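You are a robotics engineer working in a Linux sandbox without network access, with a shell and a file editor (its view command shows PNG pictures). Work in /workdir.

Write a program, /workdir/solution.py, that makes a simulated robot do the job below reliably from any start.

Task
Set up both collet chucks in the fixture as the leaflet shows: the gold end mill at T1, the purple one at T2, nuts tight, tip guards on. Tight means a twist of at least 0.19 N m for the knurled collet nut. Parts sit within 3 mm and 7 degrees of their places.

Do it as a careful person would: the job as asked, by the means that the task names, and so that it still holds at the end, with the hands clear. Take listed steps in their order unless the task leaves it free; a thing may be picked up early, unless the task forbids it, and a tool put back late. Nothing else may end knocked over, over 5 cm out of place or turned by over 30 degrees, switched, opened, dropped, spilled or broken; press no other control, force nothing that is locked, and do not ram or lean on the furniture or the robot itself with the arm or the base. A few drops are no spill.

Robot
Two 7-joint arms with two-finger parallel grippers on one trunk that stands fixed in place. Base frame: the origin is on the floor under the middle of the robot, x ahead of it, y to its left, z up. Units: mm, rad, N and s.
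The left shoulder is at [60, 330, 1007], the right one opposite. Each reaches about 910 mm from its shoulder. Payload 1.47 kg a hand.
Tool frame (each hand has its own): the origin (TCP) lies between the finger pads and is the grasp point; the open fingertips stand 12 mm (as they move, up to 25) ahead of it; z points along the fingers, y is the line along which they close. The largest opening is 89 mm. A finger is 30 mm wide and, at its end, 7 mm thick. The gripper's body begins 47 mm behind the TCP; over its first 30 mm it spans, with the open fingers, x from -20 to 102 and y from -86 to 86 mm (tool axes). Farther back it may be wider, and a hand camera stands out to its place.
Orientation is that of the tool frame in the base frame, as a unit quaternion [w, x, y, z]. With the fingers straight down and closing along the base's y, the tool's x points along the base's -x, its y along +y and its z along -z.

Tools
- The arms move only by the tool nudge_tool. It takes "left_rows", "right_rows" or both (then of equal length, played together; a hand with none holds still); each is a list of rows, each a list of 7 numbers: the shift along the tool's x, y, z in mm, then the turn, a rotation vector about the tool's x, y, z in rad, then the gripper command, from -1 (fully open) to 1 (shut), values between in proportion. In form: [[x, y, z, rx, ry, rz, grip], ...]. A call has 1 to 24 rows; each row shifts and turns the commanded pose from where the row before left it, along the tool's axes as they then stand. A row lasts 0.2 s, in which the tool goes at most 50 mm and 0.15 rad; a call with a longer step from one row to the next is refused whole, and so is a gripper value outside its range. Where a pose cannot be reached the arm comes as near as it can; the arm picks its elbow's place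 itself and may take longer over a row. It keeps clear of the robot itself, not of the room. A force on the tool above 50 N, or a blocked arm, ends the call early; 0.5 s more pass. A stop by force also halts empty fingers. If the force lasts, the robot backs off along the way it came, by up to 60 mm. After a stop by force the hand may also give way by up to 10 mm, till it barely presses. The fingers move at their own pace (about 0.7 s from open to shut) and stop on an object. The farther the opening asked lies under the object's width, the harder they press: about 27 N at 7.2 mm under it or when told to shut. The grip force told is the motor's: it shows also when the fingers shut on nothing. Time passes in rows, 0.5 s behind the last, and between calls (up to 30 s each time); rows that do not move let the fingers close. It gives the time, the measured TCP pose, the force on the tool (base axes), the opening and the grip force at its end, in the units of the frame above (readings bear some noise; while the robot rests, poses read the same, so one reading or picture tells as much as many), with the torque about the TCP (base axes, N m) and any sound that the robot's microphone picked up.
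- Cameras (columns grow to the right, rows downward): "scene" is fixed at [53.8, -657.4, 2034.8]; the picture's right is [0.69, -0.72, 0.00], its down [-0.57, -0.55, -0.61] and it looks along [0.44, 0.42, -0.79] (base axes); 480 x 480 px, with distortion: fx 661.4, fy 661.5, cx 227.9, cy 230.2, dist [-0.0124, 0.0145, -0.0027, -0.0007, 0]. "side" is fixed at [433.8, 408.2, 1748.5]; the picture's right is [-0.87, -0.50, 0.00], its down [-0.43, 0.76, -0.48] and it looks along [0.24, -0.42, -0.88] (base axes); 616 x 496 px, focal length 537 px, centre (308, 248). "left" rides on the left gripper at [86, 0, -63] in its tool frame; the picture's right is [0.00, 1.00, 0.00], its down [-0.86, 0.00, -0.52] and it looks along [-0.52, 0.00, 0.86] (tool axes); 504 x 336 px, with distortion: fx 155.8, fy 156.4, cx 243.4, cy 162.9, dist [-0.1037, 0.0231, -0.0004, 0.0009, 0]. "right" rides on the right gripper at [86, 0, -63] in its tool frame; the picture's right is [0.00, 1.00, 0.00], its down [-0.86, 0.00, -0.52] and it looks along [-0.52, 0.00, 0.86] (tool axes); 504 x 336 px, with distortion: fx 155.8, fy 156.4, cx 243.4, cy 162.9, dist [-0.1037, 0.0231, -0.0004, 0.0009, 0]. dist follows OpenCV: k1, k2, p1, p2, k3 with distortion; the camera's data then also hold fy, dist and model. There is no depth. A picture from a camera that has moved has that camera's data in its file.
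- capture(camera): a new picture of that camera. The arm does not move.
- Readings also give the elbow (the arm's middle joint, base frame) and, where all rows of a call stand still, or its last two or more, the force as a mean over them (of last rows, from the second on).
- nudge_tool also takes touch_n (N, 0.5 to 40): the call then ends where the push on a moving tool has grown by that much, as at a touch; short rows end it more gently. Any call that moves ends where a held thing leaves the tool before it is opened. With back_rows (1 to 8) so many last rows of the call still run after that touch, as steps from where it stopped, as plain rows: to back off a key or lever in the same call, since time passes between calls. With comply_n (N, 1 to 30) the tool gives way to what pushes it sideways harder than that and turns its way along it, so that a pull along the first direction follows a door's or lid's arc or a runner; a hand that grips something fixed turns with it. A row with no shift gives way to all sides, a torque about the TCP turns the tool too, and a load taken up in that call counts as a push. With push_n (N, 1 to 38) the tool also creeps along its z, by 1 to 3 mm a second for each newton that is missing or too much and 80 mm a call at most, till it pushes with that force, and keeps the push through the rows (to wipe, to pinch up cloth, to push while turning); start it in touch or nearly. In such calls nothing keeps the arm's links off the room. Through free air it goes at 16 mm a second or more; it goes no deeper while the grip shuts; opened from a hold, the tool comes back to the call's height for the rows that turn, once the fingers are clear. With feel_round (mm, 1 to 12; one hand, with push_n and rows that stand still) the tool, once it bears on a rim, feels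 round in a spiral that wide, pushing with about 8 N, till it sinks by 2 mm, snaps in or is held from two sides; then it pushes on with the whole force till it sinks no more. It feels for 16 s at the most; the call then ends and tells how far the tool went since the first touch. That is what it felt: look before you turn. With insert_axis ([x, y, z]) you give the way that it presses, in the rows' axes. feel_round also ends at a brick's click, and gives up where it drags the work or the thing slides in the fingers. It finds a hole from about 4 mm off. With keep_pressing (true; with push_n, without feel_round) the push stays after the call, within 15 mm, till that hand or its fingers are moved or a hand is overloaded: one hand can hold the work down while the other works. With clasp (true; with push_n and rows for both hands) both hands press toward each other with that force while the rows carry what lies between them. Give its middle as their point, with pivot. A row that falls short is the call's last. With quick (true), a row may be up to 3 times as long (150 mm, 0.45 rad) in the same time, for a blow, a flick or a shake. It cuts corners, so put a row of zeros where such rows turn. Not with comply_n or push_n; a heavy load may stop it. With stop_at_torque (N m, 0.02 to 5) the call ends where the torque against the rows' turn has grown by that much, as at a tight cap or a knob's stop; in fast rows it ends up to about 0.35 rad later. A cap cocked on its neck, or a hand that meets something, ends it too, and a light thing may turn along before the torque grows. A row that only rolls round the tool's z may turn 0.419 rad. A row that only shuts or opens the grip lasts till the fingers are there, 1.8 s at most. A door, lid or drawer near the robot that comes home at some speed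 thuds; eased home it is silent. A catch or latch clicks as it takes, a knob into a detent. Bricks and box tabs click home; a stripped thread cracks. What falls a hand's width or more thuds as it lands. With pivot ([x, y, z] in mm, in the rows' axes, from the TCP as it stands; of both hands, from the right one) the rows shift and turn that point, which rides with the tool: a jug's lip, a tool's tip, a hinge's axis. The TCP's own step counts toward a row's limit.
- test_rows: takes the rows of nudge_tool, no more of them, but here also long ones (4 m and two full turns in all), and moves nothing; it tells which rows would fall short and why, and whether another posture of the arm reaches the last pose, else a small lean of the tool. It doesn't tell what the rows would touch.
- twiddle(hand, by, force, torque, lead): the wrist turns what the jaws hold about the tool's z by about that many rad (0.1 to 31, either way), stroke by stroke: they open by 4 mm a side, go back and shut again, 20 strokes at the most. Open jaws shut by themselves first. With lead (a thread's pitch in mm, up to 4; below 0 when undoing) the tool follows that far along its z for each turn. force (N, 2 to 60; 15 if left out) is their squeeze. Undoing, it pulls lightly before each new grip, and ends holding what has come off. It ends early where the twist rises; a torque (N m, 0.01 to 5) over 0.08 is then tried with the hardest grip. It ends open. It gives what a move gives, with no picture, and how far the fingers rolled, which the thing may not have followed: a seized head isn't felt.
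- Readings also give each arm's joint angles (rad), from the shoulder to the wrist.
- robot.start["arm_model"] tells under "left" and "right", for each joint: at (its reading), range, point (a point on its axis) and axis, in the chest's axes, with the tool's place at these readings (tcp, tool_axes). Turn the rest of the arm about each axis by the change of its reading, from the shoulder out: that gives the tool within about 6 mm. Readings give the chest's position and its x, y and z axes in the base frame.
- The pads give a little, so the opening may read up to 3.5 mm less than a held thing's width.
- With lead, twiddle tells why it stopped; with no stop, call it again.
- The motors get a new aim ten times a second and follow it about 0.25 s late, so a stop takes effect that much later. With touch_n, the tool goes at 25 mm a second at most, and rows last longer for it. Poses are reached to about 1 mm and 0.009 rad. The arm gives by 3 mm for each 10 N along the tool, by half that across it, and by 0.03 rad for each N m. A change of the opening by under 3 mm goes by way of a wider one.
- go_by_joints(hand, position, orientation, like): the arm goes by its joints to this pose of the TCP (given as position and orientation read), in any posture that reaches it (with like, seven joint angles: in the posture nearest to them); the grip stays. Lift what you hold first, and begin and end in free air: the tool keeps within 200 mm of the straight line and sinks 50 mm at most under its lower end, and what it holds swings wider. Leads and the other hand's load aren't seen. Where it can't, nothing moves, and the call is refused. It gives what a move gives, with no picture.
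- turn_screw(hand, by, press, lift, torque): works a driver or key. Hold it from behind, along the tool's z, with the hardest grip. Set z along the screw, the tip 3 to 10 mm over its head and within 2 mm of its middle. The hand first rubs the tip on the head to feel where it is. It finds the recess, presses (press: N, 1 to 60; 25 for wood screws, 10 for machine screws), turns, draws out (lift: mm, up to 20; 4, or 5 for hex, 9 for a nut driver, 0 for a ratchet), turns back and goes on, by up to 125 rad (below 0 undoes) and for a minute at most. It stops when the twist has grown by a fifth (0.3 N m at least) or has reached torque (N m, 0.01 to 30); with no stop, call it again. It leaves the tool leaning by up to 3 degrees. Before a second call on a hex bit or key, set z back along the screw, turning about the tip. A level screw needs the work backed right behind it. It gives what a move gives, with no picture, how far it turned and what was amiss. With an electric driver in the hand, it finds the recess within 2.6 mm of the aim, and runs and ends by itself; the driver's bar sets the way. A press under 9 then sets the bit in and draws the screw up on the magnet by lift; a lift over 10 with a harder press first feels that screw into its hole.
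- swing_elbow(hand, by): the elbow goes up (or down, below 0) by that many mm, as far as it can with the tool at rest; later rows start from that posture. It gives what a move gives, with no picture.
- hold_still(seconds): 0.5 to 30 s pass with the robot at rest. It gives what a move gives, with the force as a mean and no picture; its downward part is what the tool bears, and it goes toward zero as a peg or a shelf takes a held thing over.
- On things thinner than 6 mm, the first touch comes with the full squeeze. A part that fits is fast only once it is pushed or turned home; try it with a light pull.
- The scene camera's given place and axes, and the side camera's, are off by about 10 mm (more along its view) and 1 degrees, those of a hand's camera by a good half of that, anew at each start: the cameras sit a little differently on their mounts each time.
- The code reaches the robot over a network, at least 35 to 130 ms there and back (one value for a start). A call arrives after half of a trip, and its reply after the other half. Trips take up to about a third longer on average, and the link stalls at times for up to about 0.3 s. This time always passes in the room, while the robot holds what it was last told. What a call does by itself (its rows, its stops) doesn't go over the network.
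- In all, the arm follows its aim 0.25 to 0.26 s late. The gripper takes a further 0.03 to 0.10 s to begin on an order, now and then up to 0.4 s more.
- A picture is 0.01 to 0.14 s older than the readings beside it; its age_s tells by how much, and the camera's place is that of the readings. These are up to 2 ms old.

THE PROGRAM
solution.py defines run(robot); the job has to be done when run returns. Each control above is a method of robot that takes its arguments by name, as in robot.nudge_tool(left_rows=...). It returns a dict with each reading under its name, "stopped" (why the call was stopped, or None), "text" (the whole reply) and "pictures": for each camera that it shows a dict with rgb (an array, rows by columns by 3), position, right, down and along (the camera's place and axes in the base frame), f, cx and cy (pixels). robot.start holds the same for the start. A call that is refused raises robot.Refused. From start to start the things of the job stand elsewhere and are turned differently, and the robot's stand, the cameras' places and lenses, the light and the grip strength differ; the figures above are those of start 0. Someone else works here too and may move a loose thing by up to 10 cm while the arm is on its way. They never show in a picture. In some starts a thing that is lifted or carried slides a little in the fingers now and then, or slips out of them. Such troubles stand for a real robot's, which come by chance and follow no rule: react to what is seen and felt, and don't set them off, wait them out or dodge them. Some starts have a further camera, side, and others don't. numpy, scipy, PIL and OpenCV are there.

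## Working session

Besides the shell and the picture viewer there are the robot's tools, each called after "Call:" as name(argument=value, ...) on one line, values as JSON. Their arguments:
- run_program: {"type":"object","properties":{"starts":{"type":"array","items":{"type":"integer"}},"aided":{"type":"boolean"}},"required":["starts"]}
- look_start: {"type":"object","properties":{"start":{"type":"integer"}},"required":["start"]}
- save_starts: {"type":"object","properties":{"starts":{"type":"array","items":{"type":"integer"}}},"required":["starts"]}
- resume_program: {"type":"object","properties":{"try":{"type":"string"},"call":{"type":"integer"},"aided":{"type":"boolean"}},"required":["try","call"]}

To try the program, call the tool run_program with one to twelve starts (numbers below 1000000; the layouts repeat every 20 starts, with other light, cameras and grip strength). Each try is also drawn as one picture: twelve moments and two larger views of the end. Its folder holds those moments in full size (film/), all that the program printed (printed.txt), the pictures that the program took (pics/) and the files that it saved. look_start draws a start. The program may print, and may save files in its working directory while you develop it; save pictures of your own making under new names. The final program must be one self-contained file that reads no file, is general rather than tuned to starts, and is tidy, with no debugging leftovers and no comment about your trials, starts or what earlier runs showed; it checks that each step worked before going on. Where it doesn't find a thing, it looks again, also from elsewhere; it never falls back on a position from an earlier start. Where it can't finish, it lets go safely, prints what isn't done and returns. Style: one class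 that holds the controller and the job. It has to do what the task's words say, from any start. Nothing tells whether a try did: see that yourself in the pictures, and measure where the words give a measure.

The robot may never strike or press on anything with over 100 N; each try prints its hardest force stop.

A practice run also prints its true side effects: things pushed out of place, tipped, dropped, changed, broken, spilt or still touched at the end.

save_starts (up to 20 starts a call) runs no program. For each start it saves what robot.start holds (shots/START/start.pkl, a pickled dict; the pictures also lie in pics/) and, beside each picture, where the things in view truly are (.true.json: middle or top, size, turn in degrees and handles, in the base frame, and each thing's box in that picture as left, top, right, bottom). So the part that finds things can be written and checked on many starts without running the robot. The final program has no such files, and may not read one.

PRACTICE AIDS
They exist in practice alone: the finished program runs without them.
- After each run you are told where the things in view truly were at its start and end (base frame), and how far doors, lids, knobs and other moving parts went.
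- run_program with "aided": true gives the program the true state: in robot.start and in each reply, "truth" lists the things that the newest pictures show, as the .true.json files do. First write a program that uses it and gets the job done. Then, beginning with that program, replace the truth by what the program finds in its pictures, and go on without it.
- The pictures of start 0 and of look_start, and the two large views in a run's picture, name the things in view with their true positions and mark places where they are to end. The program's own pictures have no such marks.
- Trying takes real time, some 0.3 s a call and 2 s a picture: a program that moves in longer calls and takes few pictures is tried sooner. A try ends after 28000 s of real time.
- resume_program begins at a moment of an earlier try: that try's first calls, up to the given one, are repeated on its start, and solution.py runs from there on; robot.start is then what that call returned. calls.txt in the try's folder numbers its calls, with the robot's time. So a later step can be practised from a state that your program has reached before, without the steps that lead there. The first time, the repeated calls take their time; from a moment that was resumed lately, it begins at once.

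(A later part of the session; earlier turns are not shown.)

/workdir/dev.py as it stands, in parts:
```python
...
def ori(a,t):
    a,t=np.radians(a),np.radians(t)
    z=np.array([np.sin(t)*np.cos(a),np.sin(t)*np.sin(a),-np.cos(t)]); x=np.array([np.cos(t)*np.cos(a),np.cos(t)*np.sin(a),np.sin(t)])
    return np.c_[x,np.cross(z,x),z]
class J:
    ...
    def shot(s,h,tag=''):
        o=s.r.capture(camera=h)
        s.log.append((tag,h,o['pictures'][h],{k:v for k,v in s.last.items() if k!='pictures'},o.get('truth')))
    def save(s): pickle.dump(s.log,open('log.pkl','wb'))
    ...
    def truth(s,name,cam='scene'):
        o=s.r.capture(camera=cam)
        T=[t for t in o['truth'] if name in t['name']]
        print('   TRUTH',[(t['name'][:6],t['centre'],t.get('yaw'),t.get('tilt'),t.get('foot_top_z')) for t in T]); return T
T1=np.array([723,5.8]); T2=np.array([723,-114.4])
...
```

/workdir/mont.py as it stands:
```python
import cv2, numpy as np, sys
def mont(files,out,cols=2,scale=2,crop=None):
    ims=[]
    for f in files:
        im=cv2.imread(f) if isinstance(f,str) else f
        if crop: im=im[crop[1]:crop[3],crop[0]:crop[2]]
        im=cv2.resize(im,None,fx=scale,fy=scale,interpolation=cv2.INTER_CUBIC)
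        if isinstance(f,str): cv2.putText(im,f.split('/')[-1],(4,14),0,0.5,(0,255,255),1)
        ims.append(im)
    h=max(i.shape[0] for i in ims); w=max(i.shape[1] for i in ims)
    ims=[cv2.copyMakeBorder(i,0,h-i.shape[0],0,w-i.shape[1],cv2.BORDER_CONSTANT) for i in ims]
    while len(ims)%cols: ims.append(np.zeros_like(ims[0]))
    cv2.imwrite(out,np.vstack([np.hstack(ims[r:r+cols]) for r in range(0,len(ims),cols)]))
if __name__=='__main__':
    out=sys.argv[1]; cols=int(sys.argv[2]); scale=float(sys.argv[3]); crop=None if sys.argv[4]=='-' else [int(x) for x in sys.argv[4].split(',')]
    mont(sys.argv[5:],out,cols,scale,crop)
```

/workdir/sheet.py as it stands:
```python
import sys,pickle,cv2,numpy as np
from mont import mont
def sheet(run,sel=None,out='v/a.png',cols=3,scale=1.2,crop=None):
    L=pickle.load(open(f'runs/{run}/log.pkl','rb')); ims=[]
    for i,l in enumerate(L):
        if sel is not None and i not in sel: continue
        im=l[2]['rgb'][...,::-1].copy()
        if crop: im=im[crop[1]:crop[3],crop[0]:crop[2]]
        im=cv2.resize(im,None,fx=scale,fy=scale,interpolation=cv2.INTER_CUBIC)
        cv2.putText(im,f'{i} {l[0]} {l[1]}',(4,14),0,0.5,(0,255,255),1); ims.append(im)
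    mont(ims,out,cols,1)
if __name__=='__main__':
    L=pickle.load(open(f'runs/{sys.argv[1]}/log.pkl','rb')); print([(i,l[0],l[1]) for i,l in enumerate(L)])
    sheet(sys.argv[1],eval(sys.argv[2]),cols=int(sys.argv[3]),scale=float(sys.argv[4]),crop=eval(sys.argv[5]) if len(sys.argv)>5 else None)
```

View /workdir/v/a.png

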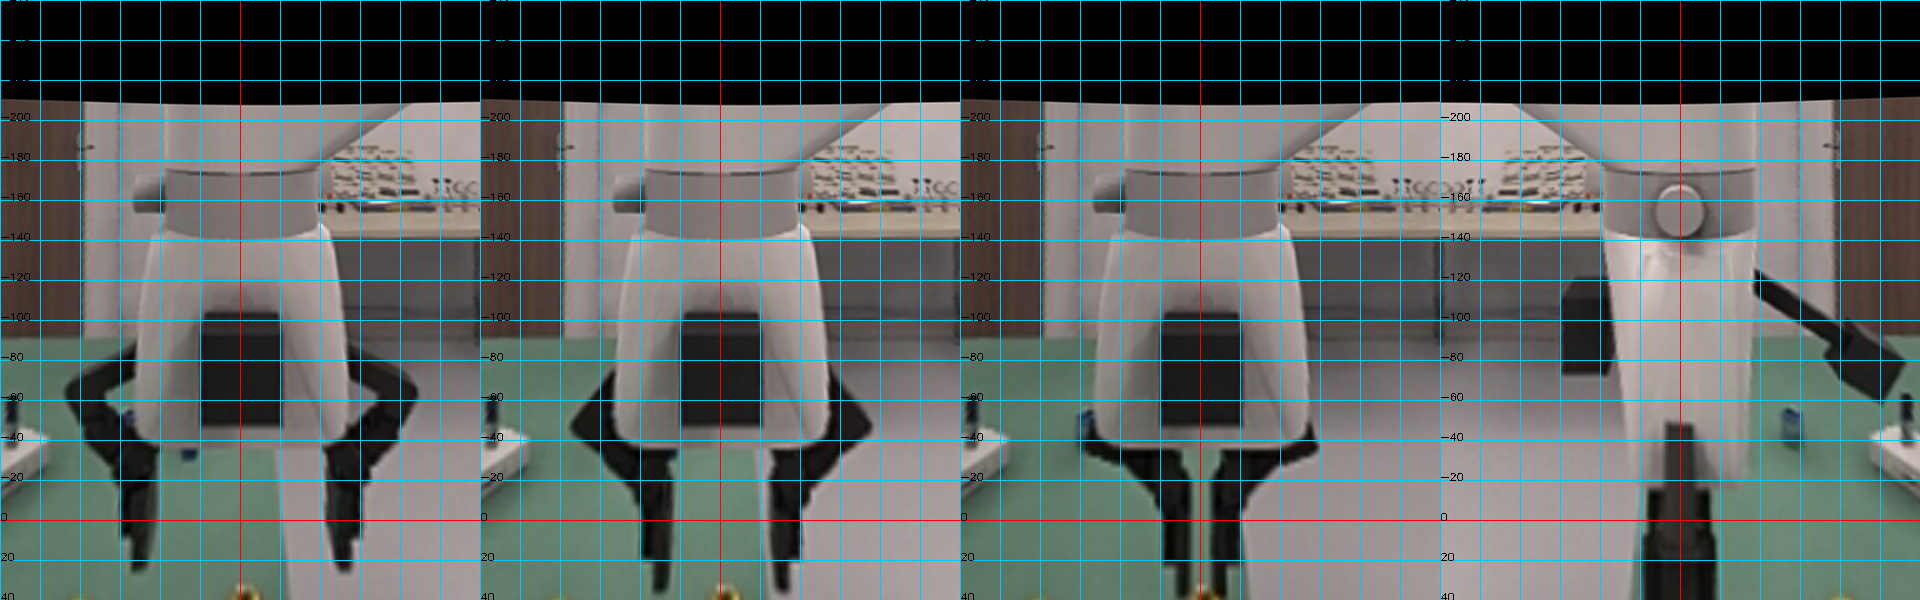

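```bash
cd /workdir
cat > core.py <<'E'
"""Sets up the two collet chucks in their fixture, in the order of the leaflet."""
from types import SimpleNamespace

import cv2
import numpy as np
from scipy.spatial.transform import Rotation

SIDE = {'left': 1.0, 'right': -1.0}
UP = np.array([0.0, 0.0, 1.0])
PAD = 10.0
OPEN = 89.0
SOCKET_HEIGHT = 84.0


def frame(position=(0, 0, 0), rotation=np.eye(3)):
    pose = np.eye(4)
    pose[:3, :3], pose[:3, 3] = rotation, position
    return pose


def spin(degrees):
    return frame(rotation=Rotation.from_rotvec(np.radians(degrees) * UP).as_matrix())


def lift(height):
    return frame(height * UP)


def apply(pose, points):
    return points @ pose[:3, :3].T + pose[:3, 3]


def wrap(degrees, period=360.0):
    return (degrees + period / 2) % period - period / 2


def heading(vector):
    return np.degrees(np.arctan2(vector[1], vector[0]))


def step_between(a, b):
    """Shift and rotation vector from pose a to pose b, in the axes of a."""
    step = np.linalg.inv(a) @ b
    return np.r_[step[:3, 3], Rotation.from_matrix(step[:3, :3]).as_rotvec()]


def stepped(pose, step):
    return pose @ frame(step[:3], Rotation.from_rotvec(step[3:6]).as_matrix())


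def tool_at(point, azimuth, tilt):
    """Tool pose with the pads at a point; the fingers point down, tilted towards the azimuth."""
    rotation = Rotation.from_euler('ZY', [azimuth, -tilt], degrees=True).as_matrix() @ np.diag([1, -1, -1])
    return frame(np.asarray(point, float) - PAD * rotation[:, 2], rotation)


def kind(name, height, radius, width, grip, seat):
    return SimpleNamespace(name=name, height=height, radius=radius, width=width, grip=grip, seat=seat)


CHUCK = kind('chuck', 118, 25, 34, 108, -66)
NUT = kind('nut', 22, 22.5, 44, 21, 41)
COLLETS = (kind('yellow collet', 36, 13, 25.5, 36, 26), kind('blue collet', 36, 13, 25.5, 36, 26))
MILLS = (kind('gold end mill', 66, 5, 10, 64, 26), kind('purple end mill', 73, 6, 12, 71, 26))
GUARDS = (kind('yellow guard', 25, 8.5, 17, 27, 70), kind('blue guard', 25, 9.5, 19, 27, 77))


class Setback(Exception):
    """A step did not work."""


class ChuckSetter:
    def __init__(self, robot):
        self.robot = robot
        self.state = robot.start
        self.aim = {hand: self.pose(hand) for hand in SIDE}
        self.opening = {hand: OPEN for hand in SIDE}
        self.held = {hand: None for hand in SIDE}
        self.parts = []
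        self.stands = {}
        self.sockets = {}
        self.table = None

    # ------------------------------------------------------------------ motion

    def pose(self, hand):
        w, x, y, z = self.state[hand + '_orientation']
        return frame(self.state[hand + '_position'], Rotation.from_quat([x, y, z, w]).as_matrix())

    def gap(self, hand):
        return self.state[hand + '_finger_gap']

    def force(self, hand):
        return np.array(self.state.get(hand + '_mean force', self.state[hand + '_wrist_force']))

    def shoulder(self, hand):
        model = self.robot.start['arm_model'][hand]
        return np.array(self.robot.start['chest position']) + model['point'][0]

    def rows(self, hand, start, poses):
        grip = float(np.clip(1 - 2 * self.opening[hand] / OPEN, -1, 1))
        return [[*map(float, step_between(a, b)), grip] for a, b in zip([start, *poses], poses)]

    def play(self, hand, poses, trust=0.4, **options):
        """Runs through the poses and keeps track of the commanded one. Returns why it stopped, if it did."""
        rows = self.rows(hand, self.aim[hand], poses)
        for first in range(0, len(rows), 24):
            self.state = self.robot.nudge_tool(**{hand + '_rows': rows[first:first + 24]}, **options)
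            if self.state['stopped']:
                self.aim[hand] = self.pose(hand)
                return self.state['stopped']
        self.aim[hand] = stepped(poses[-1], trust * step_between(poses[-1], self.pose(hand)))
        return None

    @staticmethod
    def line(start, end, stride, turn=0.14):
        step = step_between(start, end)
        count = int(max(1, np.ceil(np.linalg.norm(step[:3]) / stride), np.ceil(np.linalg.norm(step[3:]) / turn)))
        return [stepped(start, step * (k + 1) / count) for k in range(count)]

    def move(self, hand, *waypoints, stride=40.0, rest=1, **options):
        poses = []
        for start, end in zip([self.aim[hand], *waypoints], waypoints):
            poses += self.line(start, end, stride)
        return self.play(hand, poses + poses[-1:] * rest, **options)

    def go(self, hand, *waypoints, **options):
        """A move through free air, which nothing should stop."""
        stopped = self.move(hand, *waypoints, **options)
        if stopped:
            raise Setback(stopped)

    def set_opening(self, hand, opening):
        self.opening[hand] = min(opening, OPEN)
        self.play(hand, [self.aim[hand]], trust=0)

    def home_pose(self, hand):
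        return tool_at(self.shoulder(hand) + [400, 0, -10], 0, 20)

    def go_home(self, hand):
        """Brings the arm into its plain posture: elbow up, camera on the far side of the hand."""
        pose = self.home_pose(hand)
        x, y, z, w = map(float, Rotation.from_matrix(pose[:3, :3]).as_quat())
        self.state = self.robot.go_by_joints(hand=hand, position=pose[:3, 3].tolist(), orientation=[w, x, y, z],
                                             like=[0, -0.6, 0, 2.3, 0, 0.9, 0])
        self.aim[hand] = self.pose(hand)

    def stretch(self, hand, pose):
        """Distance from the shoulder to the wrist's centre at a tool pose."""
        axis = pose[:3, 2]
        reach = pose[:3, 3] - 247 * axis - self.shoulder(hand)
        across = reach - (reach @ axis) * axis
        return np.linalg.norm(reach - 76 * across / np.linalg.norm(across))

    def in_reach(self, hand, waypoints):
        reply = self.robot.test_rows(**{hand + '_rows': self.rows(hand, self.aim[hand], waypoints)})
        return 'fall short' not in reply['text']

    # --------------------------------------------------------------- clearance

    @staticmethod
    def hand_points(gap):
        """Points on the outline of the gripper, its camera and the wrist, in the tool frame."""
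        tip = np.interp(gap, [0, 45, 70, OPEN], [25, 23, 18, 12])
        knuckle = np.interp(gap, [0, 50, OPEN], [55, 75, 86]), np.interp(gap, [0, 50, OPEN], [-43, -55, -73])
        fingers = [(x, side * (gap / 2 + y), tip - back) for side in (-1, 1) for x in (-15, -7.5, 0, 7.5, 15)
                   for y, back in ((0, 0), (7, 0), (7, 8), (13, 15), (13, 28), (14, 42), (22, 55))]
        links = [(x, side * (knuckle[0] - inward), knuckle[1] + z) for side in (-1, 1) for x in (-10, 10)
                 for inward, z in ((0, 0), (12, 12), (15, -15))]
        body = [(x * half, y, z) for z, half in ((-47, 22), (-70, 28), (-100, 33), (-145, 38))
                for x in (-1, 0, 1) for y in (-52, -26, 0, 26, 52)]
        box = [(-56, y, z) for y in (-18, 0, 18) for z in (-70, -95, -120)]
        camera = [(x, y, z) for y in (-14, 0, 14)
                  for x, z in ((95, -57), (108, -76), (73, -72), (84, -64), (88, -95), (55, -100))]
        wrist = [(48 * np.cos(a), 48 * np.sin(a), z) for z in (-165, -200, -240, -280) for a in np.arange(12) * np.pi / 6]
        return np.array(fingers + links + body + box + camera + wrist)

    @staticmethod
    def part_points(kind):
        angles = np.arange(8) * np.pi / 4
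        return np.array([(kind.radius * np.cos(a), kind.radius * np.sin(a), z)
                         for z in np.linspace(0, kind.height, 4) for a in angles])

    def obstacles(self, without=None):
        """All that stands on the table, as columns: x, y, heading, half length, half width, rounding, top."""
        sockets = self.sockets['left']
        middle = (sockets[0][:2, 3] + sockets[1][:2, 3]) / 2
        columns = [(*middle, heading(sockets[0][:3, 0]), 110, 45, 0, self.table + 15)]
        columns += [(*socket[:2, 3], 0, 0, 0, 33, socket[2, 3]) for socket in sockets]
        columns += self.stands.values()
        for part in self.parts:
            if part is not without and part not in self.held.values():
                foot, axis, kind = part.pose[:3, 3], part.pose[:3, 2], part.kind
                centre, level = foot + axis * kind.height / 2, np.hypot(*axis[:2])
                top = centre[2] + abs(axis[2]) * kind.height / 2 + level * kind.radius
                columns.append((*centre[:2], heading(axis), level * kind.height / 2, 0, kind.radius, top))
        return np.array(columns)

    @staticmethod
    def clearance(points, columns):
        x, y, angle, length, width, rounding, top = columns.T[:, :, None]
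        cos, sin = np.cos(np.radians(angle)), np.sin(np.radians(angle))
        dx, dy = points[:, 0] - x, points[:, 1] - y
        along, across = np.abs(dx * cos + dy * sin) - length, np.abs(dy * cos - dx * sin) - width
        beside = np.hypot(np.maximum(along, 0), np.maximum(across, 0)) + np.minimum(np.maximum(along, across), 0) - rounding
        above = points[:, 2] - top
        return np.where((beside > 0) & (above > 0), np.hypot(beside, above), np.maximum(beside, above)).min()

    def route(self, start, end, points, margin=18.0):
        """Waypoints from start to end: up, across at the lowest height that clears everything, and down."""
        columns = self.obstacles()
        level = max(start[2, 3], end[2, 3])
        while True:
            corners = [lift(level - pose[2, 3]) @ pose for pose in (start, end)]
            swept = np.vstack([apply(pose, points) for pose in [corners[0], *self.line(*corners, 12.0, 0.1)]])
            if swept[:, 2].min() > self.table + margin and self.clearance(swept, columns) > margin:
                return [pose for pose, base in zip(corners, (start, end)) if level > base[2, 3] + 0.5] + [end]
            level += 8

    def outline(self, hand):
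        points = self.hand_points(self.gap(hand))
        part = self.held[hand]
        return points if part is None else np.vstack([points, apply(part.hold, self.part_points(part.kind))])

    def travel(self, hand, end):
        other = 'left' if hand == 'right' else 'right'
        if abs(self.pose(other)[1, 3] - end[1, 3]) < 280:
            self.park(other)
        self.go(hand, *self.route(self.aim[hand], end, self.outline(hand)), stride=30 if self.held[hand] else 45, trust=0.7)

    def park(self, hand):
        self.go(hand, *self.route(self.aim[hand], self.home_pose(hand), self.outline(hand)), stride=45)
        self.go_home(hand)

    # ---------------------------------------------------------------- planning

    def bearing(self, hand, point):
        return heading(point - self.shoulder(hand))

    def seat(self, hand, kind, station):
        return self.sockets[hand][station] @ lift(kind.seat)

    def strain(self, hand, pose):
        """How awkward a tool pose is for the arm; infinite where it is out of reach."""
        stretch = max(self.stretch(hand, pose), self.stretch(hand, lift(100) @ pose))
        twist = abs(wrap(heading(pose[:3, 1]) + 90 - self.bearing(hand, pose[:3, 3])))
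        return np.inf if stretch > 638 else (max(stretch - 600, 0) / 20) ** 2 + (twist / 50) ** 2

    def plan_fit(self, part, station):
        """The best hand, grasp and final tool pose for bringing an upright part to its seat."""
        kind, columns, plans = part.kind, self.obstacles(without=part), []
        points = self.hand_points(kind.width + 20)
        for hand in SIDE:
            seat = self.seat(hand, kind, station)
            for tilt in (24, 28, 32, 36, 42):
                for turn in range(-90, 91, 10):
                    azimuth = self.bearing(hand, part.pose[:3, 3]) + turn
                    grasp = tool_at(part.pose[:3, 3] + kind.grip * UP, azimuth, tilt)
                    if kind is CHUCK:
                        hold = np.linalg.inv(grasp) @ part.pose
                        places = [seat @ spin(a) @ np.linalg.inv(hold) for a in (0, 180)]
                    else:
                        places = [tool_at(seat[:3, 3] + kind.grip * UP, self.bearing(hand, seat[:3, 3]), tilt)]
                    for place in places:
                        cost = self.strain(hand, grasp) + self.strain(hand, place) + (tilt - 24) / 8
                        if np.isfinite(cost):
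                            room = self.clearance(apply(grasp, points), columns)
                            cost += (max(22 - room, 0) / 6) ** 2
                            plans.append(SimpleNamespace(cost=cost, room=room, hand=hand, grasp=grasp, place=place))
        for plan in sorted((p for p in plans if p.room > 2), key=lambda p: p.cost)[:25]:
            if self.in_reach(plan.hand, [lift(80) @ plan.grasp, plan.grasp, lift(130) @ plan.grasp,
                                         lift(125) @ plan.place, plan.place]):
                return plan
        raise Setback('no way to grasp the ' + kind.name)

    # ------------------------------------------------------------------- steps

    def pick(self, hand, part, grasp):
        kind = part.kind
        hold = np.linalg.inv(grasp) @ part.pose
        if self.opening[hand] < OPEN:
            self.set_opening(hand, OPEN)
        self.travel(hand, self.hover(grasp, OPEN))
        for height in (25, 0):
            before = part.pose.copy()
            self.refine(hand, part)
            if np.abs(part.pose - before).max() > 8:
                raise Setback('the %s was moved' % kind.name)
            grasp = frame(part.pose[:3, 3] - before[:3, 3]) @ grasp
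            self.opening[hand] = kind.width + 20
            self.go(hand, self.aim[hand], rest=2)
            self.go(hand, lift(height) @ grasp, stride=15)
        self.refine(hand, part)
        self.set_opening(hand, 0)
        if abs(self.gap(hand) - kind.width) > 3:
            self.set_opening(hand, kind.width + 20)
            raise Setback('missed the ' + kind.name)
        part.hold = np.linalg.inv(self.pose(hand)) @ part.pose
        part.hold[1, 3] = 0
        self.held[hand] = part
        self.check_hold(hand, 'closed')

    def hover(self, grasp, gap):
        points, columns = self.hand_points(gap), self.obstacles()
        pose = lift(55) @ grasp
        while self.clearance(apply(pose, points), columns) < 18:
            pose = lift(5) @ pose
        return pose

    def tool_for(self, hand, target):
        """The tool pose that puts the held part at a target, turned about its axis as near as now."""
        part = self.held[hand]
        return target @ np.linalg.inv(part.hold)

    def insert(self, hand, target, entry, force):
        """Lowers the held part towards its target until it touches. Returns how far above the target it ended."""
        part = self.held[hand]
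        self.go(hand, lift(entry + 7) @ self.tool_for(hand, target), stride=10, trust=0.6)
        self.go(hand, lift(entry + 3) @ self.tool_for(hand, target), stride=4, trust=0.6)
        self.note(hand, 'entry', target)
        stopped = self.move(hand, lift(-8) @ self.tool_for(hand, target), stride=2.5, rest=0, trust=0, touch_n=force)
        self.note(hand, 'inserted %s' % stopped, target)
        return (self.pose(hand) @ part.hold)[2, 3] - target[2, 3]

    def release(self, hand):
        part = self.held[hand]
        part.pose = self.pose(hand) @ part.hold
        self.set_opening(hand, part.kind.width + 16)
        self.held[hand] = None

    def fit(self, kind, station):
        part = self.choose(kind)
        plan = self.plan_fit(part, station)
        hand = plan.hand
        self.pick(hand, part, plan.grasp)
        seat = self.seat(hand, kind, station)
        target = frame(seat[:3, 3], (plan.place @ part.hold)[:3, :3])
        rest = 5 if kind is NUT else 10 if kind in COLLETS else 0
        entry = {'chuck': 74, 'nut': 53, 'collet': 26, 'mill': 36, 'guard': 22}[kind.name.split()[-1]]
        first = self.route(self.aim[hand], lift(entry + 20) @ self.tool_for(hand, target), self.outline(hand))
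        self.go(hand, lift(max(first[0][2, 3] - self.aim[hand][2, 3], 0)) @ self.aim[hand], stride=25)
        self.check_hold(hand, 'lifted')
        self.travel(hand, lift(entry + 20) @ self.tool_for(hand, target))
        self.check_hold(hand, 'over')
        height = self.insert(hand, target, entry, 10 if kind is CHUCK else 4)
        if abs(height - rest) > (8 if kind is CHUCK else 4):
            raise Setback('the %s stopped %.1f mm high' % (kind.name, height))
        self.check_hold(hand, 'in')
        if kind is NUT:
            self.tighten(hand, part, station)
        self.release(hand)
        part.pose, part.station = seat, station
        self.go(hand, lift(45) @ self.aim[hand], stride=15)
        self.inspect(hand, part)

    def swing(self, start, centre, degrees, sink, stride):
        count = int(np.ceil(abs(degrees) / stride))
        return [frame(centre - UP * sink * k / count) @ spin(degrees * k / count) @ frame(-centre) @ start
                for k in range(1, count + 1)]

    def twist(self, hand, centre):
        arm = (self.pose(hand)[:3, 3] - centre) / 1000
        return self.state[hand + '_moment'][2] + np.cross(arm, self.force(hand))[2]

    def tighten(self, hand, nut, station):
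        centre = self.sockets[hand][station][:3, 3]
        middle = self.bearing(hand, centre)
        tilt = np.degrees(np.arccos(-self.aim[hand][2, 2]))
        turned = 0.0
        while turned < 1500:
            azimuth = heading(self.pose(hand)[:3, 0])
            sweep = wrap(azimuth - middle) + 45
            stopped = self.play(hand, self.swing(self.aim[hand], centre, -sweep, 1.5 * sweep / 360, 7.5), trust=0,
                                stop_at_torque=0.25)
            turned += wrap(azimuth - heading(self.pose(hand)[:3, 0]))
            self.note(hand, 'turned %.0f %s twist %.2f' % (turned, stopped, self.twist(hand, centre)), None)
            if stopped:
                break
            self.set_opening(hand, 56)
            top = centre + UP * (NUT.seat + NUT.grip + max(1080 - turned, 0) / 240)
            start = tool_at(top, middle + 45, tilt)
            self.play(hand, self.swing(self.aim[hand], centre, 90, 0, 7.5)[:-1] + [start, start])
            self.set_opening(hand, 0)
        for _ in range(20):
            self.play(hand, self.swing(self.aim[hand], centre, -0.7, 0, 1) * 4, trust=0)
            self.note(hand, 'twist %.2f' % self.twist(hand, centre), None)
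            if self.twist(hand, centre) > 0.3:
                return
        raise Setback('the nut did not get tight')

    def run(self):
        for hand in SIDE:
            self.go_home(hand)
        self.survey()
        steps = [(CHUCK, 1), (CHUCK, 0), (COLLETS[0], 0), (COLLETS[1], 1), (MILLS[0], 0), (MILLS[1], 1),
                 (NUT, 1), (NUT, 0), (GUARDS[0], 0), (GUARDS[1], 1)]
        for kind, station in steps:
            self.do(kind, station)
        for hand in SIDE:
            self.park(hand)
E
cat > aid.py <<'E'
import pickle, traceback
from core import *
np.set_printoptions(precision=1,suppress=True,linewidth=200)
NAMES={'collet chuck':CHUCK,'knurled collet nut':NUT,'yellow ringed collet':COLLETS[0],'blue ringed collet':COLLETS[1],'gold coated end mill':MILLS[0],'purple coated end mill':MILLS[1],'yellow tip guard':GUARDS[0],'blue tip guard':GUARDS[1]}
class Part:
    def __init__(s,**k): s.__dict__.update(k)
class Aided(ChuckSetter):
    def __init__(s,r):
        super().__init__(r); s.log=[]; s.failed=set()
    def shot(s,h,tag):
        o=s.robot.capture(camera=h)
        s.log.append((tag,h,o['pictures'][h],{k:v for k,v in s.state.items() if k not in('pictures','truth')},o.get('truth')))
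        return o['truth']
    def tpose(s,t):
        k=NAMES[t['name']]; R=spin(t['yaw'])[:3,:3]
        if t['tilt']>10: R=R@Rotation.from_euler('Y',t['tilt'],degrees=True).as_matrix()
        return frame(np.array(t['centre'])-R[:,2]*k.height/2,R)
    def absorb(s,T):
        for t in T:
            if t['name'] in NAMES:
                k=NAMES[t['name']]; P=s.tpose(t); same=[p for p in s.parts if p.kind is k]
                d=[np.linalg.norm(p.pose[:3,3]-P[:3,3]) for p in same]
                if len(same)<(2 if k in (CHUCK,NUT) else 1) and min(d,default=99)>20: s.parts.append(Part(kind=k,pose=P,station=None,tilt=t['tilt']))
                elif k in (CHUCK,NUT):
                    free=[p for p in same if p.station is None and not any(np.linalg.norm(p.pose[:3,3]-s.tpose(u)[:3,3])<2 for u in T if u['name']==t['name'])]
                    if min(d)>=2 and free and not any(p.station is not None and dd<10 for p,dd in zip(same,d)):
                        p=min(free,key=lambda p:np.linalg.norm(p.pose[:3,3]-P[:3,3])); print('  CHANGED',k.name,p.pose[:3,3],'->',P[:3,3],t['yaw'],t['tilt'],s.state['t']); p.pose=P; p.tilt=t['tilt']
                    elif min(d)<2 and same[int(np.argmin(d))].station is None: same[int(np.argmin(d))].pose=P
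                elif same[0].station is None:
                    if d[0]>2: print('  CHANGED',k.name,same[0].pose[:3,3],'->',P[:3,3],t['yaw'],t['tilt'],s.state['t'])
                    same[0].pose=P; same[0].tilt=t['tilt']
            elif 'stand' in t['name']:
                new=(*t['centre'][:2],t['yaw'],t['size'][0]/2,t['size'][1]/2,0,t['foot_top_z'][1])
                if t['name'] in s.stands and np.abs(np.subtract(new,s.stands[t['name']])).max()>2: print('  CHANGED',t['name'],s.stands[t['name']],new,s.state['t'])
                s.stands[t['name']]=new
    def survey(s):
        s.table=740.
        for h in SIDE: s.sockets[h]=[frame([723.7,5.2,824])@spin(90),frame([723.7,-114.8,824])@spin(90)]
        s.absorb(s.robot.start['truth'])
        for h,sg in SIDE.items():
            s.absorb(s.shot(h,'home'))
            s.go(h,tool_at([560,-55+sg*250,960],0,30)); s.absorb(s.shot(h,'overview'))
            c=np.array([723.7,-54.8,824])
            for dy,dz,back,az,tilt in ((30,120,90,-20,32),(60,70,70,-50,30),(-30,70,70,-10,36),(60,70,70,15,28),(0,60,130,-25,50)):
                s.go(h,tool_at(c+[-back,sg*dy,dz],sg*az,tilt)); s.absorb(s.shot(h,'calib'))
            s.park(h)
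    def choose(s,kind):
        c=[p for p in s.parts if p.kind is kind and p.station is None]
        c.sort(key=lambda p:(p.tilt>10,p.pose[1,3]))
        if not c or c[0].tilt>10: raise RuntimeError('%s lying/missing %s'%(kind.name,[p.pose[:3,3] for p in c]))
        return c[0]
    def refine(s,h,part): s.absorb(s.shot(h,'refine '+part.kind.name))
    def tr(s,T,part,pos):
        c=[t for t in T if NAMES.get(t['name']) is part.kind]
        return min(c,key=lambda t:np.linalg.norm(np.array(t['centre'])-pos)) if c else None
    def check_hold(s,h,tag):
        part=s.held[h]; T=s.shot(h,tag+' '+part.kind.name); P=s.pose(h)@part.hold; pos=P[:3,3]+P[:3,2]*part.kind.height/2
        t=s.tr(T,part,pos)
        if t:
            e=np.array(t['centre'])-pos
            print('  hold',tag,part.kind.name,'err',e,'tool',s.pose(h)[:3,:3].T@e,'tilt',t['tilt'],'yaw',round(wrap(t['yaw']-heading(P[:3,0]))),'gap',s.gap(h),'SLID' if np.linalg.norm(e)>1.8 or t['tilt']>1 else '')
            if tag!='in' and np.linalg.norm(e)>1.2: part.hold[:3,3]+=s.pose(h)[:3,:3].T@e
    def note(s,h,tag,target):
        if 'turned' in tag and 'None' in tag: return
        e='' if target is None else (s.pose(h)@s.held[h].hold)[:3,3]-target[:3,3]
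        print('  ',tag[:70],e,'F',s.force(h),s.state['t'])
    def inspect(s,h,part):
        T=s.shot(h,'placed '+part.kind.name); t=s.tr(T,part,part.pose[:3,3]+UP*part.kind.height/2)
        print('  PLACED',part.kind.name,t and (np.array(t['centre'])-part.pose[:3,3]-UP*part.kind.height/2,t['yaw'],t['tilt']),s.state['t'])
    def plan_fit(s,part,station):
        p=super().plan_fit(part,station)
        print(part.kind.name,station,part.pose[:3,3],p.hand,'cost %.1f room %.0f az %.0f->%.0f tilt %.0f'%(p.cost,p.room,heading(p.grasp[:3,0]),heading(p.place[:3,0]),np.degrees(np.arccos(-p.grasp[2,2]))))
        return p
    def do(s,kind,station):
        if station in s.failed: return
        for k in range(4):
            try: return s.fit(kind,station)
            except Setback as e:
                h=[h for h in SIDE if s.held[h] is not None]
                print('  SETBACK',e,s.state['t'],[(s.pose(x)[:3,3],s.gap(x)) for x in h],[l for l in s.state['text'].split('\n') if 'heard' in l])
                if h and s.gap(h[0])>3 and 'left the tool' not in str(e): raise
                for x in h:
                    s.held[x]=None; s.set_opening(x,OPEN); s.absorb(s.shot(x,'dropped '+kind.name))
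                    s.go(x,lift(max(1,970-s.aim[x][2,3]))@s.aim[x]); s.absorb(s.shot(x,'dropped '+kind.name)); s.absorb(s.robot.capture(camera='scene')['truth'])
            except RuntimeError as e:
                print('  GIVE UP',e); s.failed.add(station); return
def run(robot):
    j=Aided(robot)
    try: j.run()
    except Exception: traceback.print_exc(file=__import__('sys').stdout)
    pickle.dump(j.log,open('log.pkl','wb'))
E
sed -i 's/^CHUCK = kind/CHUCK = kind/' core.py
cat > solution.py <<'E'
import sys; sys.path.insert(0,'/workdir')
from aid import run
E
python3 -c "
from core import *
from dev import ori
print(np.abs(tool_at([0,0,0],30,25)[:3,:3]-ori(30,25)).max())"
```

```text
1.1102230246251565e-16
```

Call:
run_program(starts=[1], aided=true)

```text
start 1: the program ran to its end; ended at 549 s after 459 calls; force stops 0; side effects: none; picture: runs/012_start1/film.png
truly, at the start (base frame, mm): collet chuck middle [738.0, 272.0, 807.0], turned -50.0 degrees; yellow ringed collet middle [657.0, -188.0, 758.0], turned 111.0 degrees; gold coated end mill middle [778.0, -322.0, 779.0], turned 70.0 degrees; yellow tip guard middle [605.0, -226.0, 752.0], turned 76.0 degrees; collet chuck middle [705.0, 189.0, 807.0], turned -8.0 degrees; blue ringed collet middle [606.0, -288.0, 758.0], turned 103.0 degrees; purple coated end mill middle [758.0, -375.0, 782.0], turned 110.0 degrees; blue tip guard middle [595.0, -339.0, 752.0], turned 75.0 degrees; knurled collet nut middle [569.0, 105.0, 751.0], turned 114.0 degrees; knurled collet nut middle [529.0, 232.0, 751.0], turned 97.0 degrees
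truly, at the end (base frame, mm): collet chuck middle [723.0, 4.0, 817.0], turned -92.0 degrees; yellow ringed collet middle [657.0, -188.0, 758.0], turned 111.0 degrees; gold coated end mill middle [725.0, 4.0, 883.0], turned 103.0 degrees; yellow tip guard middle [725.0, 4.0, 906.0], turned 93.0 degrees; collet chuck middle [723.0, -115.0, 817.0], turned -92.0 degrees; blue ringed collet middle [723.0, -115.0, 868.0], turned 73.0 degrees; purple coated end mill middle [724.0, -114.0, 886.0], turned 129.0 degrees; blue tip guard middle [724.0, -115.0, 913.0], turned 93.0 degrees; knurled collet nut middle [723.0, -115.0, 876.0], turned 91.0 degrees; knurled collet nut middle [723.0, 4.0, 876.0], turned 27.0 degrees; chuck stand middle [722.0, 231.0, 777.0], turned -112.0 degrees; end mill stand middle [768.0, -348.0, 755.0], turned -110.0 degrees
  twist 0.01  F [ 0.7  1.4 -0.1] 330.7
   twist 0.04  F [0.4 0.2 0.6] 332.1
   twist 0.05  F [-1.5  0.9  0.2] 333.5
   twist 0.24  F [-1.7  0.3  0. ] 334.9
   twist 0.35  F [-0.2 -0.2 -0.2] 337.1
  PLACED nut (array([-0.7, -0.2,  0. ]), 91.0, 0) 340.3
nut 0 [529. 232. 740.] right cost 0.0 room 80 az 50->27 tilt 24
  hold closed nut err [-0.  0. -0.] tool [-0. -0. -0.] tilt 0 yaw 0 gap 43.8 
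  hold lifted nut err [-0.5 -0.1 -0.5] tool [-0.6 -0.4  0.3] tilt 0 yaw 0 gap 43.8 
  hold over nut err [-0.6 -0.4 -0.4] tool [-0.8  0.1  0.1] tilt 0 yaw 0 gap 43.8 
   entry [ 0.3  0.  56.1] F [ 0.6 -0.7 -1.8] 362.3
   inserted stopped in row 22 (right hand): the force on the tool changed [-0.3  1.   6.4] F [ 0.8 -0.2 -1. ] 367.3
  hold in nut err [ 0.5 -0.1  0.6] tool [ 0.6  0.3 -0.4] tilt 1 yaw 0 gap 43.8 
   turned 1124 stopped in row 13 (right hand): the torque grew by the amo  F [-1.5  0.3  0.3] 480.8
   twist 0.02  F [-0.9  0.6  0. ] 482.2
   twist 0.03  F [-0.4  0.1 -0.1] 483.6
   twist 0.04  F [-0.3  0.3  0. ] 485.8
   twist 0.18  F [-0.6 -0.1 -1.2] 487.2
   twist 0.36  F [-1.2 -0.7 -0.8] 488.6
  PLACED nut (array([-0.7, -1.2,  0. ]), 27.0, 0) 492.2
yellow guard 0 [ 605.  -226.   739.5] right cost 0.2 room 26 az 11->27 tilt 24
  hold closed yellow guard err [ 0.  -0.1  1. ] tool [ 0.4  0.1 -0.9] tilt 0 yaw 0 gap 16.8 
  hold lifted yellow guard err [-0.3 -0.3  0.3] tool [-0.2  0.2 -0.4] tilt 0 yaw 0 gap 16.8 
  hold over yellow guard err [-0.1 -0.5 -0.1] tool [-0.3  0.4 -0. ] tilt 0 yaw 0 gap 16.8 
   entry [ 0.2 -1.  24.7] F [ 0.4 -0.2  0.1] 511.2
   inserted stopped in row 14 (right hand): the force on the tool changed [ 1.3 -0.2 -0.3] F [ 0.3  1.2 -0.7] 514.6
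  hold in yellow guard err [0.  0.  0.8] tool [ 0.3 -0.  -0.7] tilt 0 yaw 0 gap 16.8 
  PLACED yellow guard (array([ 1.3, -1.2, -0.5]), 93.0, 0) 517.1
blue guard 1 [ 595.  -339.   739.5] right cost 0.0 room 111 az -1->18 tilt 24
  hold closed blue guard err [-0.  -0.3  1. ] tool [ 0.4  0.3 -0.9] tilt 0 yaw -1 gap 18.3 
  hold lifted blue guard err [-0.   0.   0.8] tool [ 0.3 -0.  -0.7] tilt 0 yaw -1 gap 18.3 
  hold over blue guard err [-0.2 -0.1  1.4] tool [ 0.4  0.1 -1.4] tilt 0 yaw 0 gap 18.3 
   entry [-0.9 -0.5 24.7] F [ 0.1 -0.6  0.3] 536.7
   inserted stopped in row 13 (right hand): the force on the tool changed [ 0.8 -0.2  0.5] F [-1.1  0.2  1.2] 540.0
  hold in blue guard err [0.5 0.  0. ] tool [0.4 0.1 0.2] tilt 0 yaw -1 gap 18.3 
  PLACED blue guard (array([ 0.3, -0.2, -0.5]), 93.0, 0) 542.7
```

```bash
cd /workdir; grep -v "twist\|hold closed\|hold lifted" runs/012_start1/printed.txt | cut -c1-190 | head -70
```

```text
chuck 1 [705. 189. 748.] left cost 2.5 room 24 az 28->-54 tilt 36
  hold over chuck err [ 0.9 -0.  -0.6] tool [ 0.1 -0.7  0.8] tilt 0 yaw 0 gap 34.3 
   entry [ 0.6  0.3 76.5] F [-1.4 -0.2 -5.6] 62.1
   inserted stopped in row 10 (left hand): the force on the tool changed  [-0.6  0.6  0.1] F [-2.3 -1.2 -2.4] 70.5
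  hold in chuck err [ 0.7 -0.6 -0.1] tool [ 0.7 -0.2  0.6] tilt 0 yaw 0 gap 34.3 
  PLACED chuck (array([ 0.3, -0.2,  0. ]), -90.0, 0) 73.5
chuck 0 [738. 272. 748.] left cost 0.1 room 26 az 5->-35 tilt 24
  hold over chuck err [ 0.1  0.5 -0.2] tool [-0.3 -0.5  0. ] tilt 3 yaw 0 gap 34.5 SLID
   entry [ 0.1  0.4 77.6] F [-0.8 -0.4 -5.8] 92.5
   inserted stopped in row 11 (left hand): the force on the tool changed  [ 1.6 -0.8  0.2] F [ 2.6 -1.8 -2.6] 101.0
  hold in chuck err [-1.6  1.3 -0.2] tool [-1.9 -0.1 -0.7] tilt 0 yaw 1 gap 34.5 SLID
  PLACED chuck (array([-0.7,  0.8,  0. ]), -89.0, 0) 104.3
  SETBACK no way to grasp the yellow collet 104.3 [] []
  SETBACK no way to grasp the yellow collet 104.3 [] []
  SETBACK no way to grasp the yellow collet 104.3 [] []
  SETBACK no way to grasp the yellow collet 104.3 [] []
blue collet 1 [ 606. -288.  740.] right cost 0.7 room 21 az 44->18 tilt 24
  hold over blue collet err [ 0.1 -0.2  0.3] tool [ 0.1  0.2 -0.2] tilt 1 yaw 0 gap 25.6 
   entry [ 0.4 -0.8 28.7] F [-0.2  0.1  0. ] 137.8
   inserted stopped in row 11 (right hand): the force on the tool changed [-0.3 -0.4  9.1] F [0.6 0.6 1.4] 140.7
  hold in blue collet err [-0.4  0.1 -0.1] tool [-0.4 -0.3 -0.1] tilt 0 yaw 0 gap 25.6 
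  PLACED blue collet (array([-0.7, -0.2,  0. ]), 76.0, 0) 143.4
gold end mill 0 [ 778. -322.  746.] right cost 0.2 room 21 az -9->27 tilt 24
  hold over gold end mill err [-0.1 -0.4  0.1] tool [-0.2  0.3 -0.2] tilt 1 yaw 0 gap 9.6 
   entry [-0.1  0.4 39.1] F [-0.3  0.4 -0.7] 161.9
   inserted stopped in row 18 (right hand): the force on the tool changed [ 0.6 -0.  -0.1] F [ 0.6 -0.4  0.5] 166.2
  hold in gold end mill err [-0.2 -0.1  0.1] tool [-0.2 -0.  -0.2] tilt 0 yaw 0 gap 9.6 
  PLACED gold end mill (array([ 0.3, -0.2,  0. ]), 106.0, 0) 168.7
purple end mill 1 [ 758.  -375.   745.5] right cost 0.0 room 28 az -4->18 tilt 24
  hold over purple end mill err [-0.2  0.6  0.3] tool [ 0.1 -0.6 -0.3] tilt 0 yaw 0 gap 12.2 
   entry [ 0.2 -0.1 39.2] F [ 0.1 -0.2 -0.8] 187.7
   inserted stopped in row 19 (right hand): the force on the tool changed [ 0.8 -0.3 -0.6] F [ 0.5 -0.3 -0.4] 192.0
  hold in purple end mill err [0.4 0.1 1.1] tool [ 0.9  0.  -0.8] tilt 0 yaw 0 gap 12.2 
  PLACED purple end mill (array([ 0.3, -0.2, -0.5]), 132.0, 0) 194.7
nut 1 [569. 105. 740.] right cost 0.0 room 66 az 41->18 tilt 24
  hold over nut err [-0.8  0.3 -0.1] tool [-0.7 -0.5 -0.2] tilt 0 yaw 1 gap 43.5 
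   entry [-0.3  0.4 56. ] F [-0.2  1.4 -1.5] 216.3
   inserted stopped in row 22 (right hand): the force on the tool changed [0.6 0.4 4.6] F [-2.   0.2  0.5] 221.4
  hold in nut err [-0.3 -0.6  0.4] tool [-0.3  0.4 -0.6] tilt 0 yaw 1 gap 43.5 
   turned 1080 stopped in row 7 (right hand): the torque grew by the amou  F [0.7 1.  0.1] 329.3
  PLACED nut (array([-0.7, -0.2,  0. ]), 91.0, 0) 340.3
nut 0 [529. 232. 740.] right cost 0.0 room 80 az 50->27 tilt 24
  hold over nut err [-0.6 -0.4 -0.4] tool [-0.8  0.1  0.1] tilt 0 yaw 0 gap 43.8 
   entry [ 0.3  0.  56.1] F [ 0.6 -0.7 -1.8] 362.3
   inserted stopped in row 22 (right hand): the force on the tool changed [-0.3  1.   6.4] F [ 0.8 -0.2 -1. ] 367.3
  hold in nut err [ 0.5 -0.1  0.6] tool [ 0.6  0.3 -0.4] tilt 1 yaw 0 gap 43.8 
   turned 1124 stopped in row 13 (right hand): the torque grew by the amo  F [-1.5  0.3  0.3] 480.8
  PLACED nut (array([-0.7, -1.2,  0. ]), 27.0, 0) 492.2
yellow guard 0 [ 605.  -226.   739.5] right cost 0.2 room 26 az 11->27 tilt 24
  hold over yellow guard err [-0.1 -0.5 -0.1] tool [-0.3  0.4 -0. ] tilt 0 yaw 0 gap 16.8 
   entry [ 0.2 -1.  24.7] F [ 0.4 -0.2  0.1] 511.2
   inserted stopped in row 14 (right hand): the force on the tool changed [ 1.3 -0.2 -0.3] F [ 0.3  1.2 -0.7] 514.6
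  hold in yellow guard err [0.  0.  0.8] tool [ 0.3 -0.  -0.7] tilt 0 yaw 0 gap 16.8 
  PLACED yellow guard (array([ 1.3, -1.2, -0.5]), 93.0, 0) 517.1
blue guard 1 [ 595.  -339.   739.5] right cost 0.0 room 111 az -1->18 tilt 24
  hold over blue guard err [-0.2 -0.1  1.4] tool [ 0.4  0.1 -1.4] tilt 0 yaw 0 gap 18.3 
   entry [-0.9 -0.5 24.7] F [ 0.1 -0.6  0.3] 536.7
   inserted stopped in row 13 (right hand): the force on the tool changed [ 0.8 -0.2  0.5] F [-1.1  0.2  1.2] 540.0
  hold in blue guard err [0.5 0.  0. ] tool [0.4 0.1 0.2] tilt 0 yaw -1 gap 18.3 
  PLACED blue guard (array([ 0.3, -0.2, -0.5]), 93.0, 0) 542.7
```

```bash
cd /workdir; python3 - <<'E'
s=open('core.py').read()
s=s.replace("""        other = 'left' if hand == 'right' else 'right'
        if abs(self.pose(other)[1, 3] - end[1, 3]) < 280:
            self.park(other)
        self.go(hand""","""        self.make_way(hand)
        self.go(hand""")
s=s.replace("""    def park(self, hand):""","""    def make_way(self, hand):
        for other in SIDE:
            if other != hand and np.linalg.norm(step_between(self.aim[other], self.home_pose(other))[:3]) > 20:
                self.park(other)

    def park(self, hand):""")
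s=s.replace("""[:25]:
            if self.in_reach""","""[:25]:
            self.make_way(plan.hand)
            if self.in_reach""")
s=s.replace("""+ (twist / 50) ** 2
""","""+ (twist / 50) ** 2 + max(-SIDE[hand] * pose[1, 3], 0) / 40
""")
s=s.replace("""        if kind is NUT:
            self.tighten(hand, part, station)
        self.release(hand)
        part.pose, part.station = seat, station
        self.go(hand, lift(45) @ self.aim[hand], stride=15)
        self.inspect(hand, part)
""","""        self.release(hand)
        part.pose, part.station = seat, station
        self.go(hand, lift(45) @ self.aim[hand], stride=15)
        self.inspect(hand, part)
""")
open('core.py','w').write(s)
s=open('aid.py').read()
s=s.replace("""    j=Aided(robot)
""","""    import sys; out=sys.stdout; sys.stdout=open('dev.txt','w',buffering=1)
    j=Aided(robot)
""").replace("""    pickle.dump(j.log,open('log.pkl','wb'))""","""    pickle.dump(j.log,open('log.pkl','wb')); sys.stdout=out""")
s=s.replace("if station in s.failed: return\n","if station in s.failed: return\n        if k_skip(kind): return\n").replace("class Part:","k_skip=lambda k:False\nclass Part:")
s=s.replace("""                print('  GIVE UP',e); s.failed.add(station); return""","""                print('  GIVE UP',e)
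                if kind is CHUCK: s.failed.add(station)
                return""")
open('aid.py','w').write(s)
E
```

```text
(no output)
```

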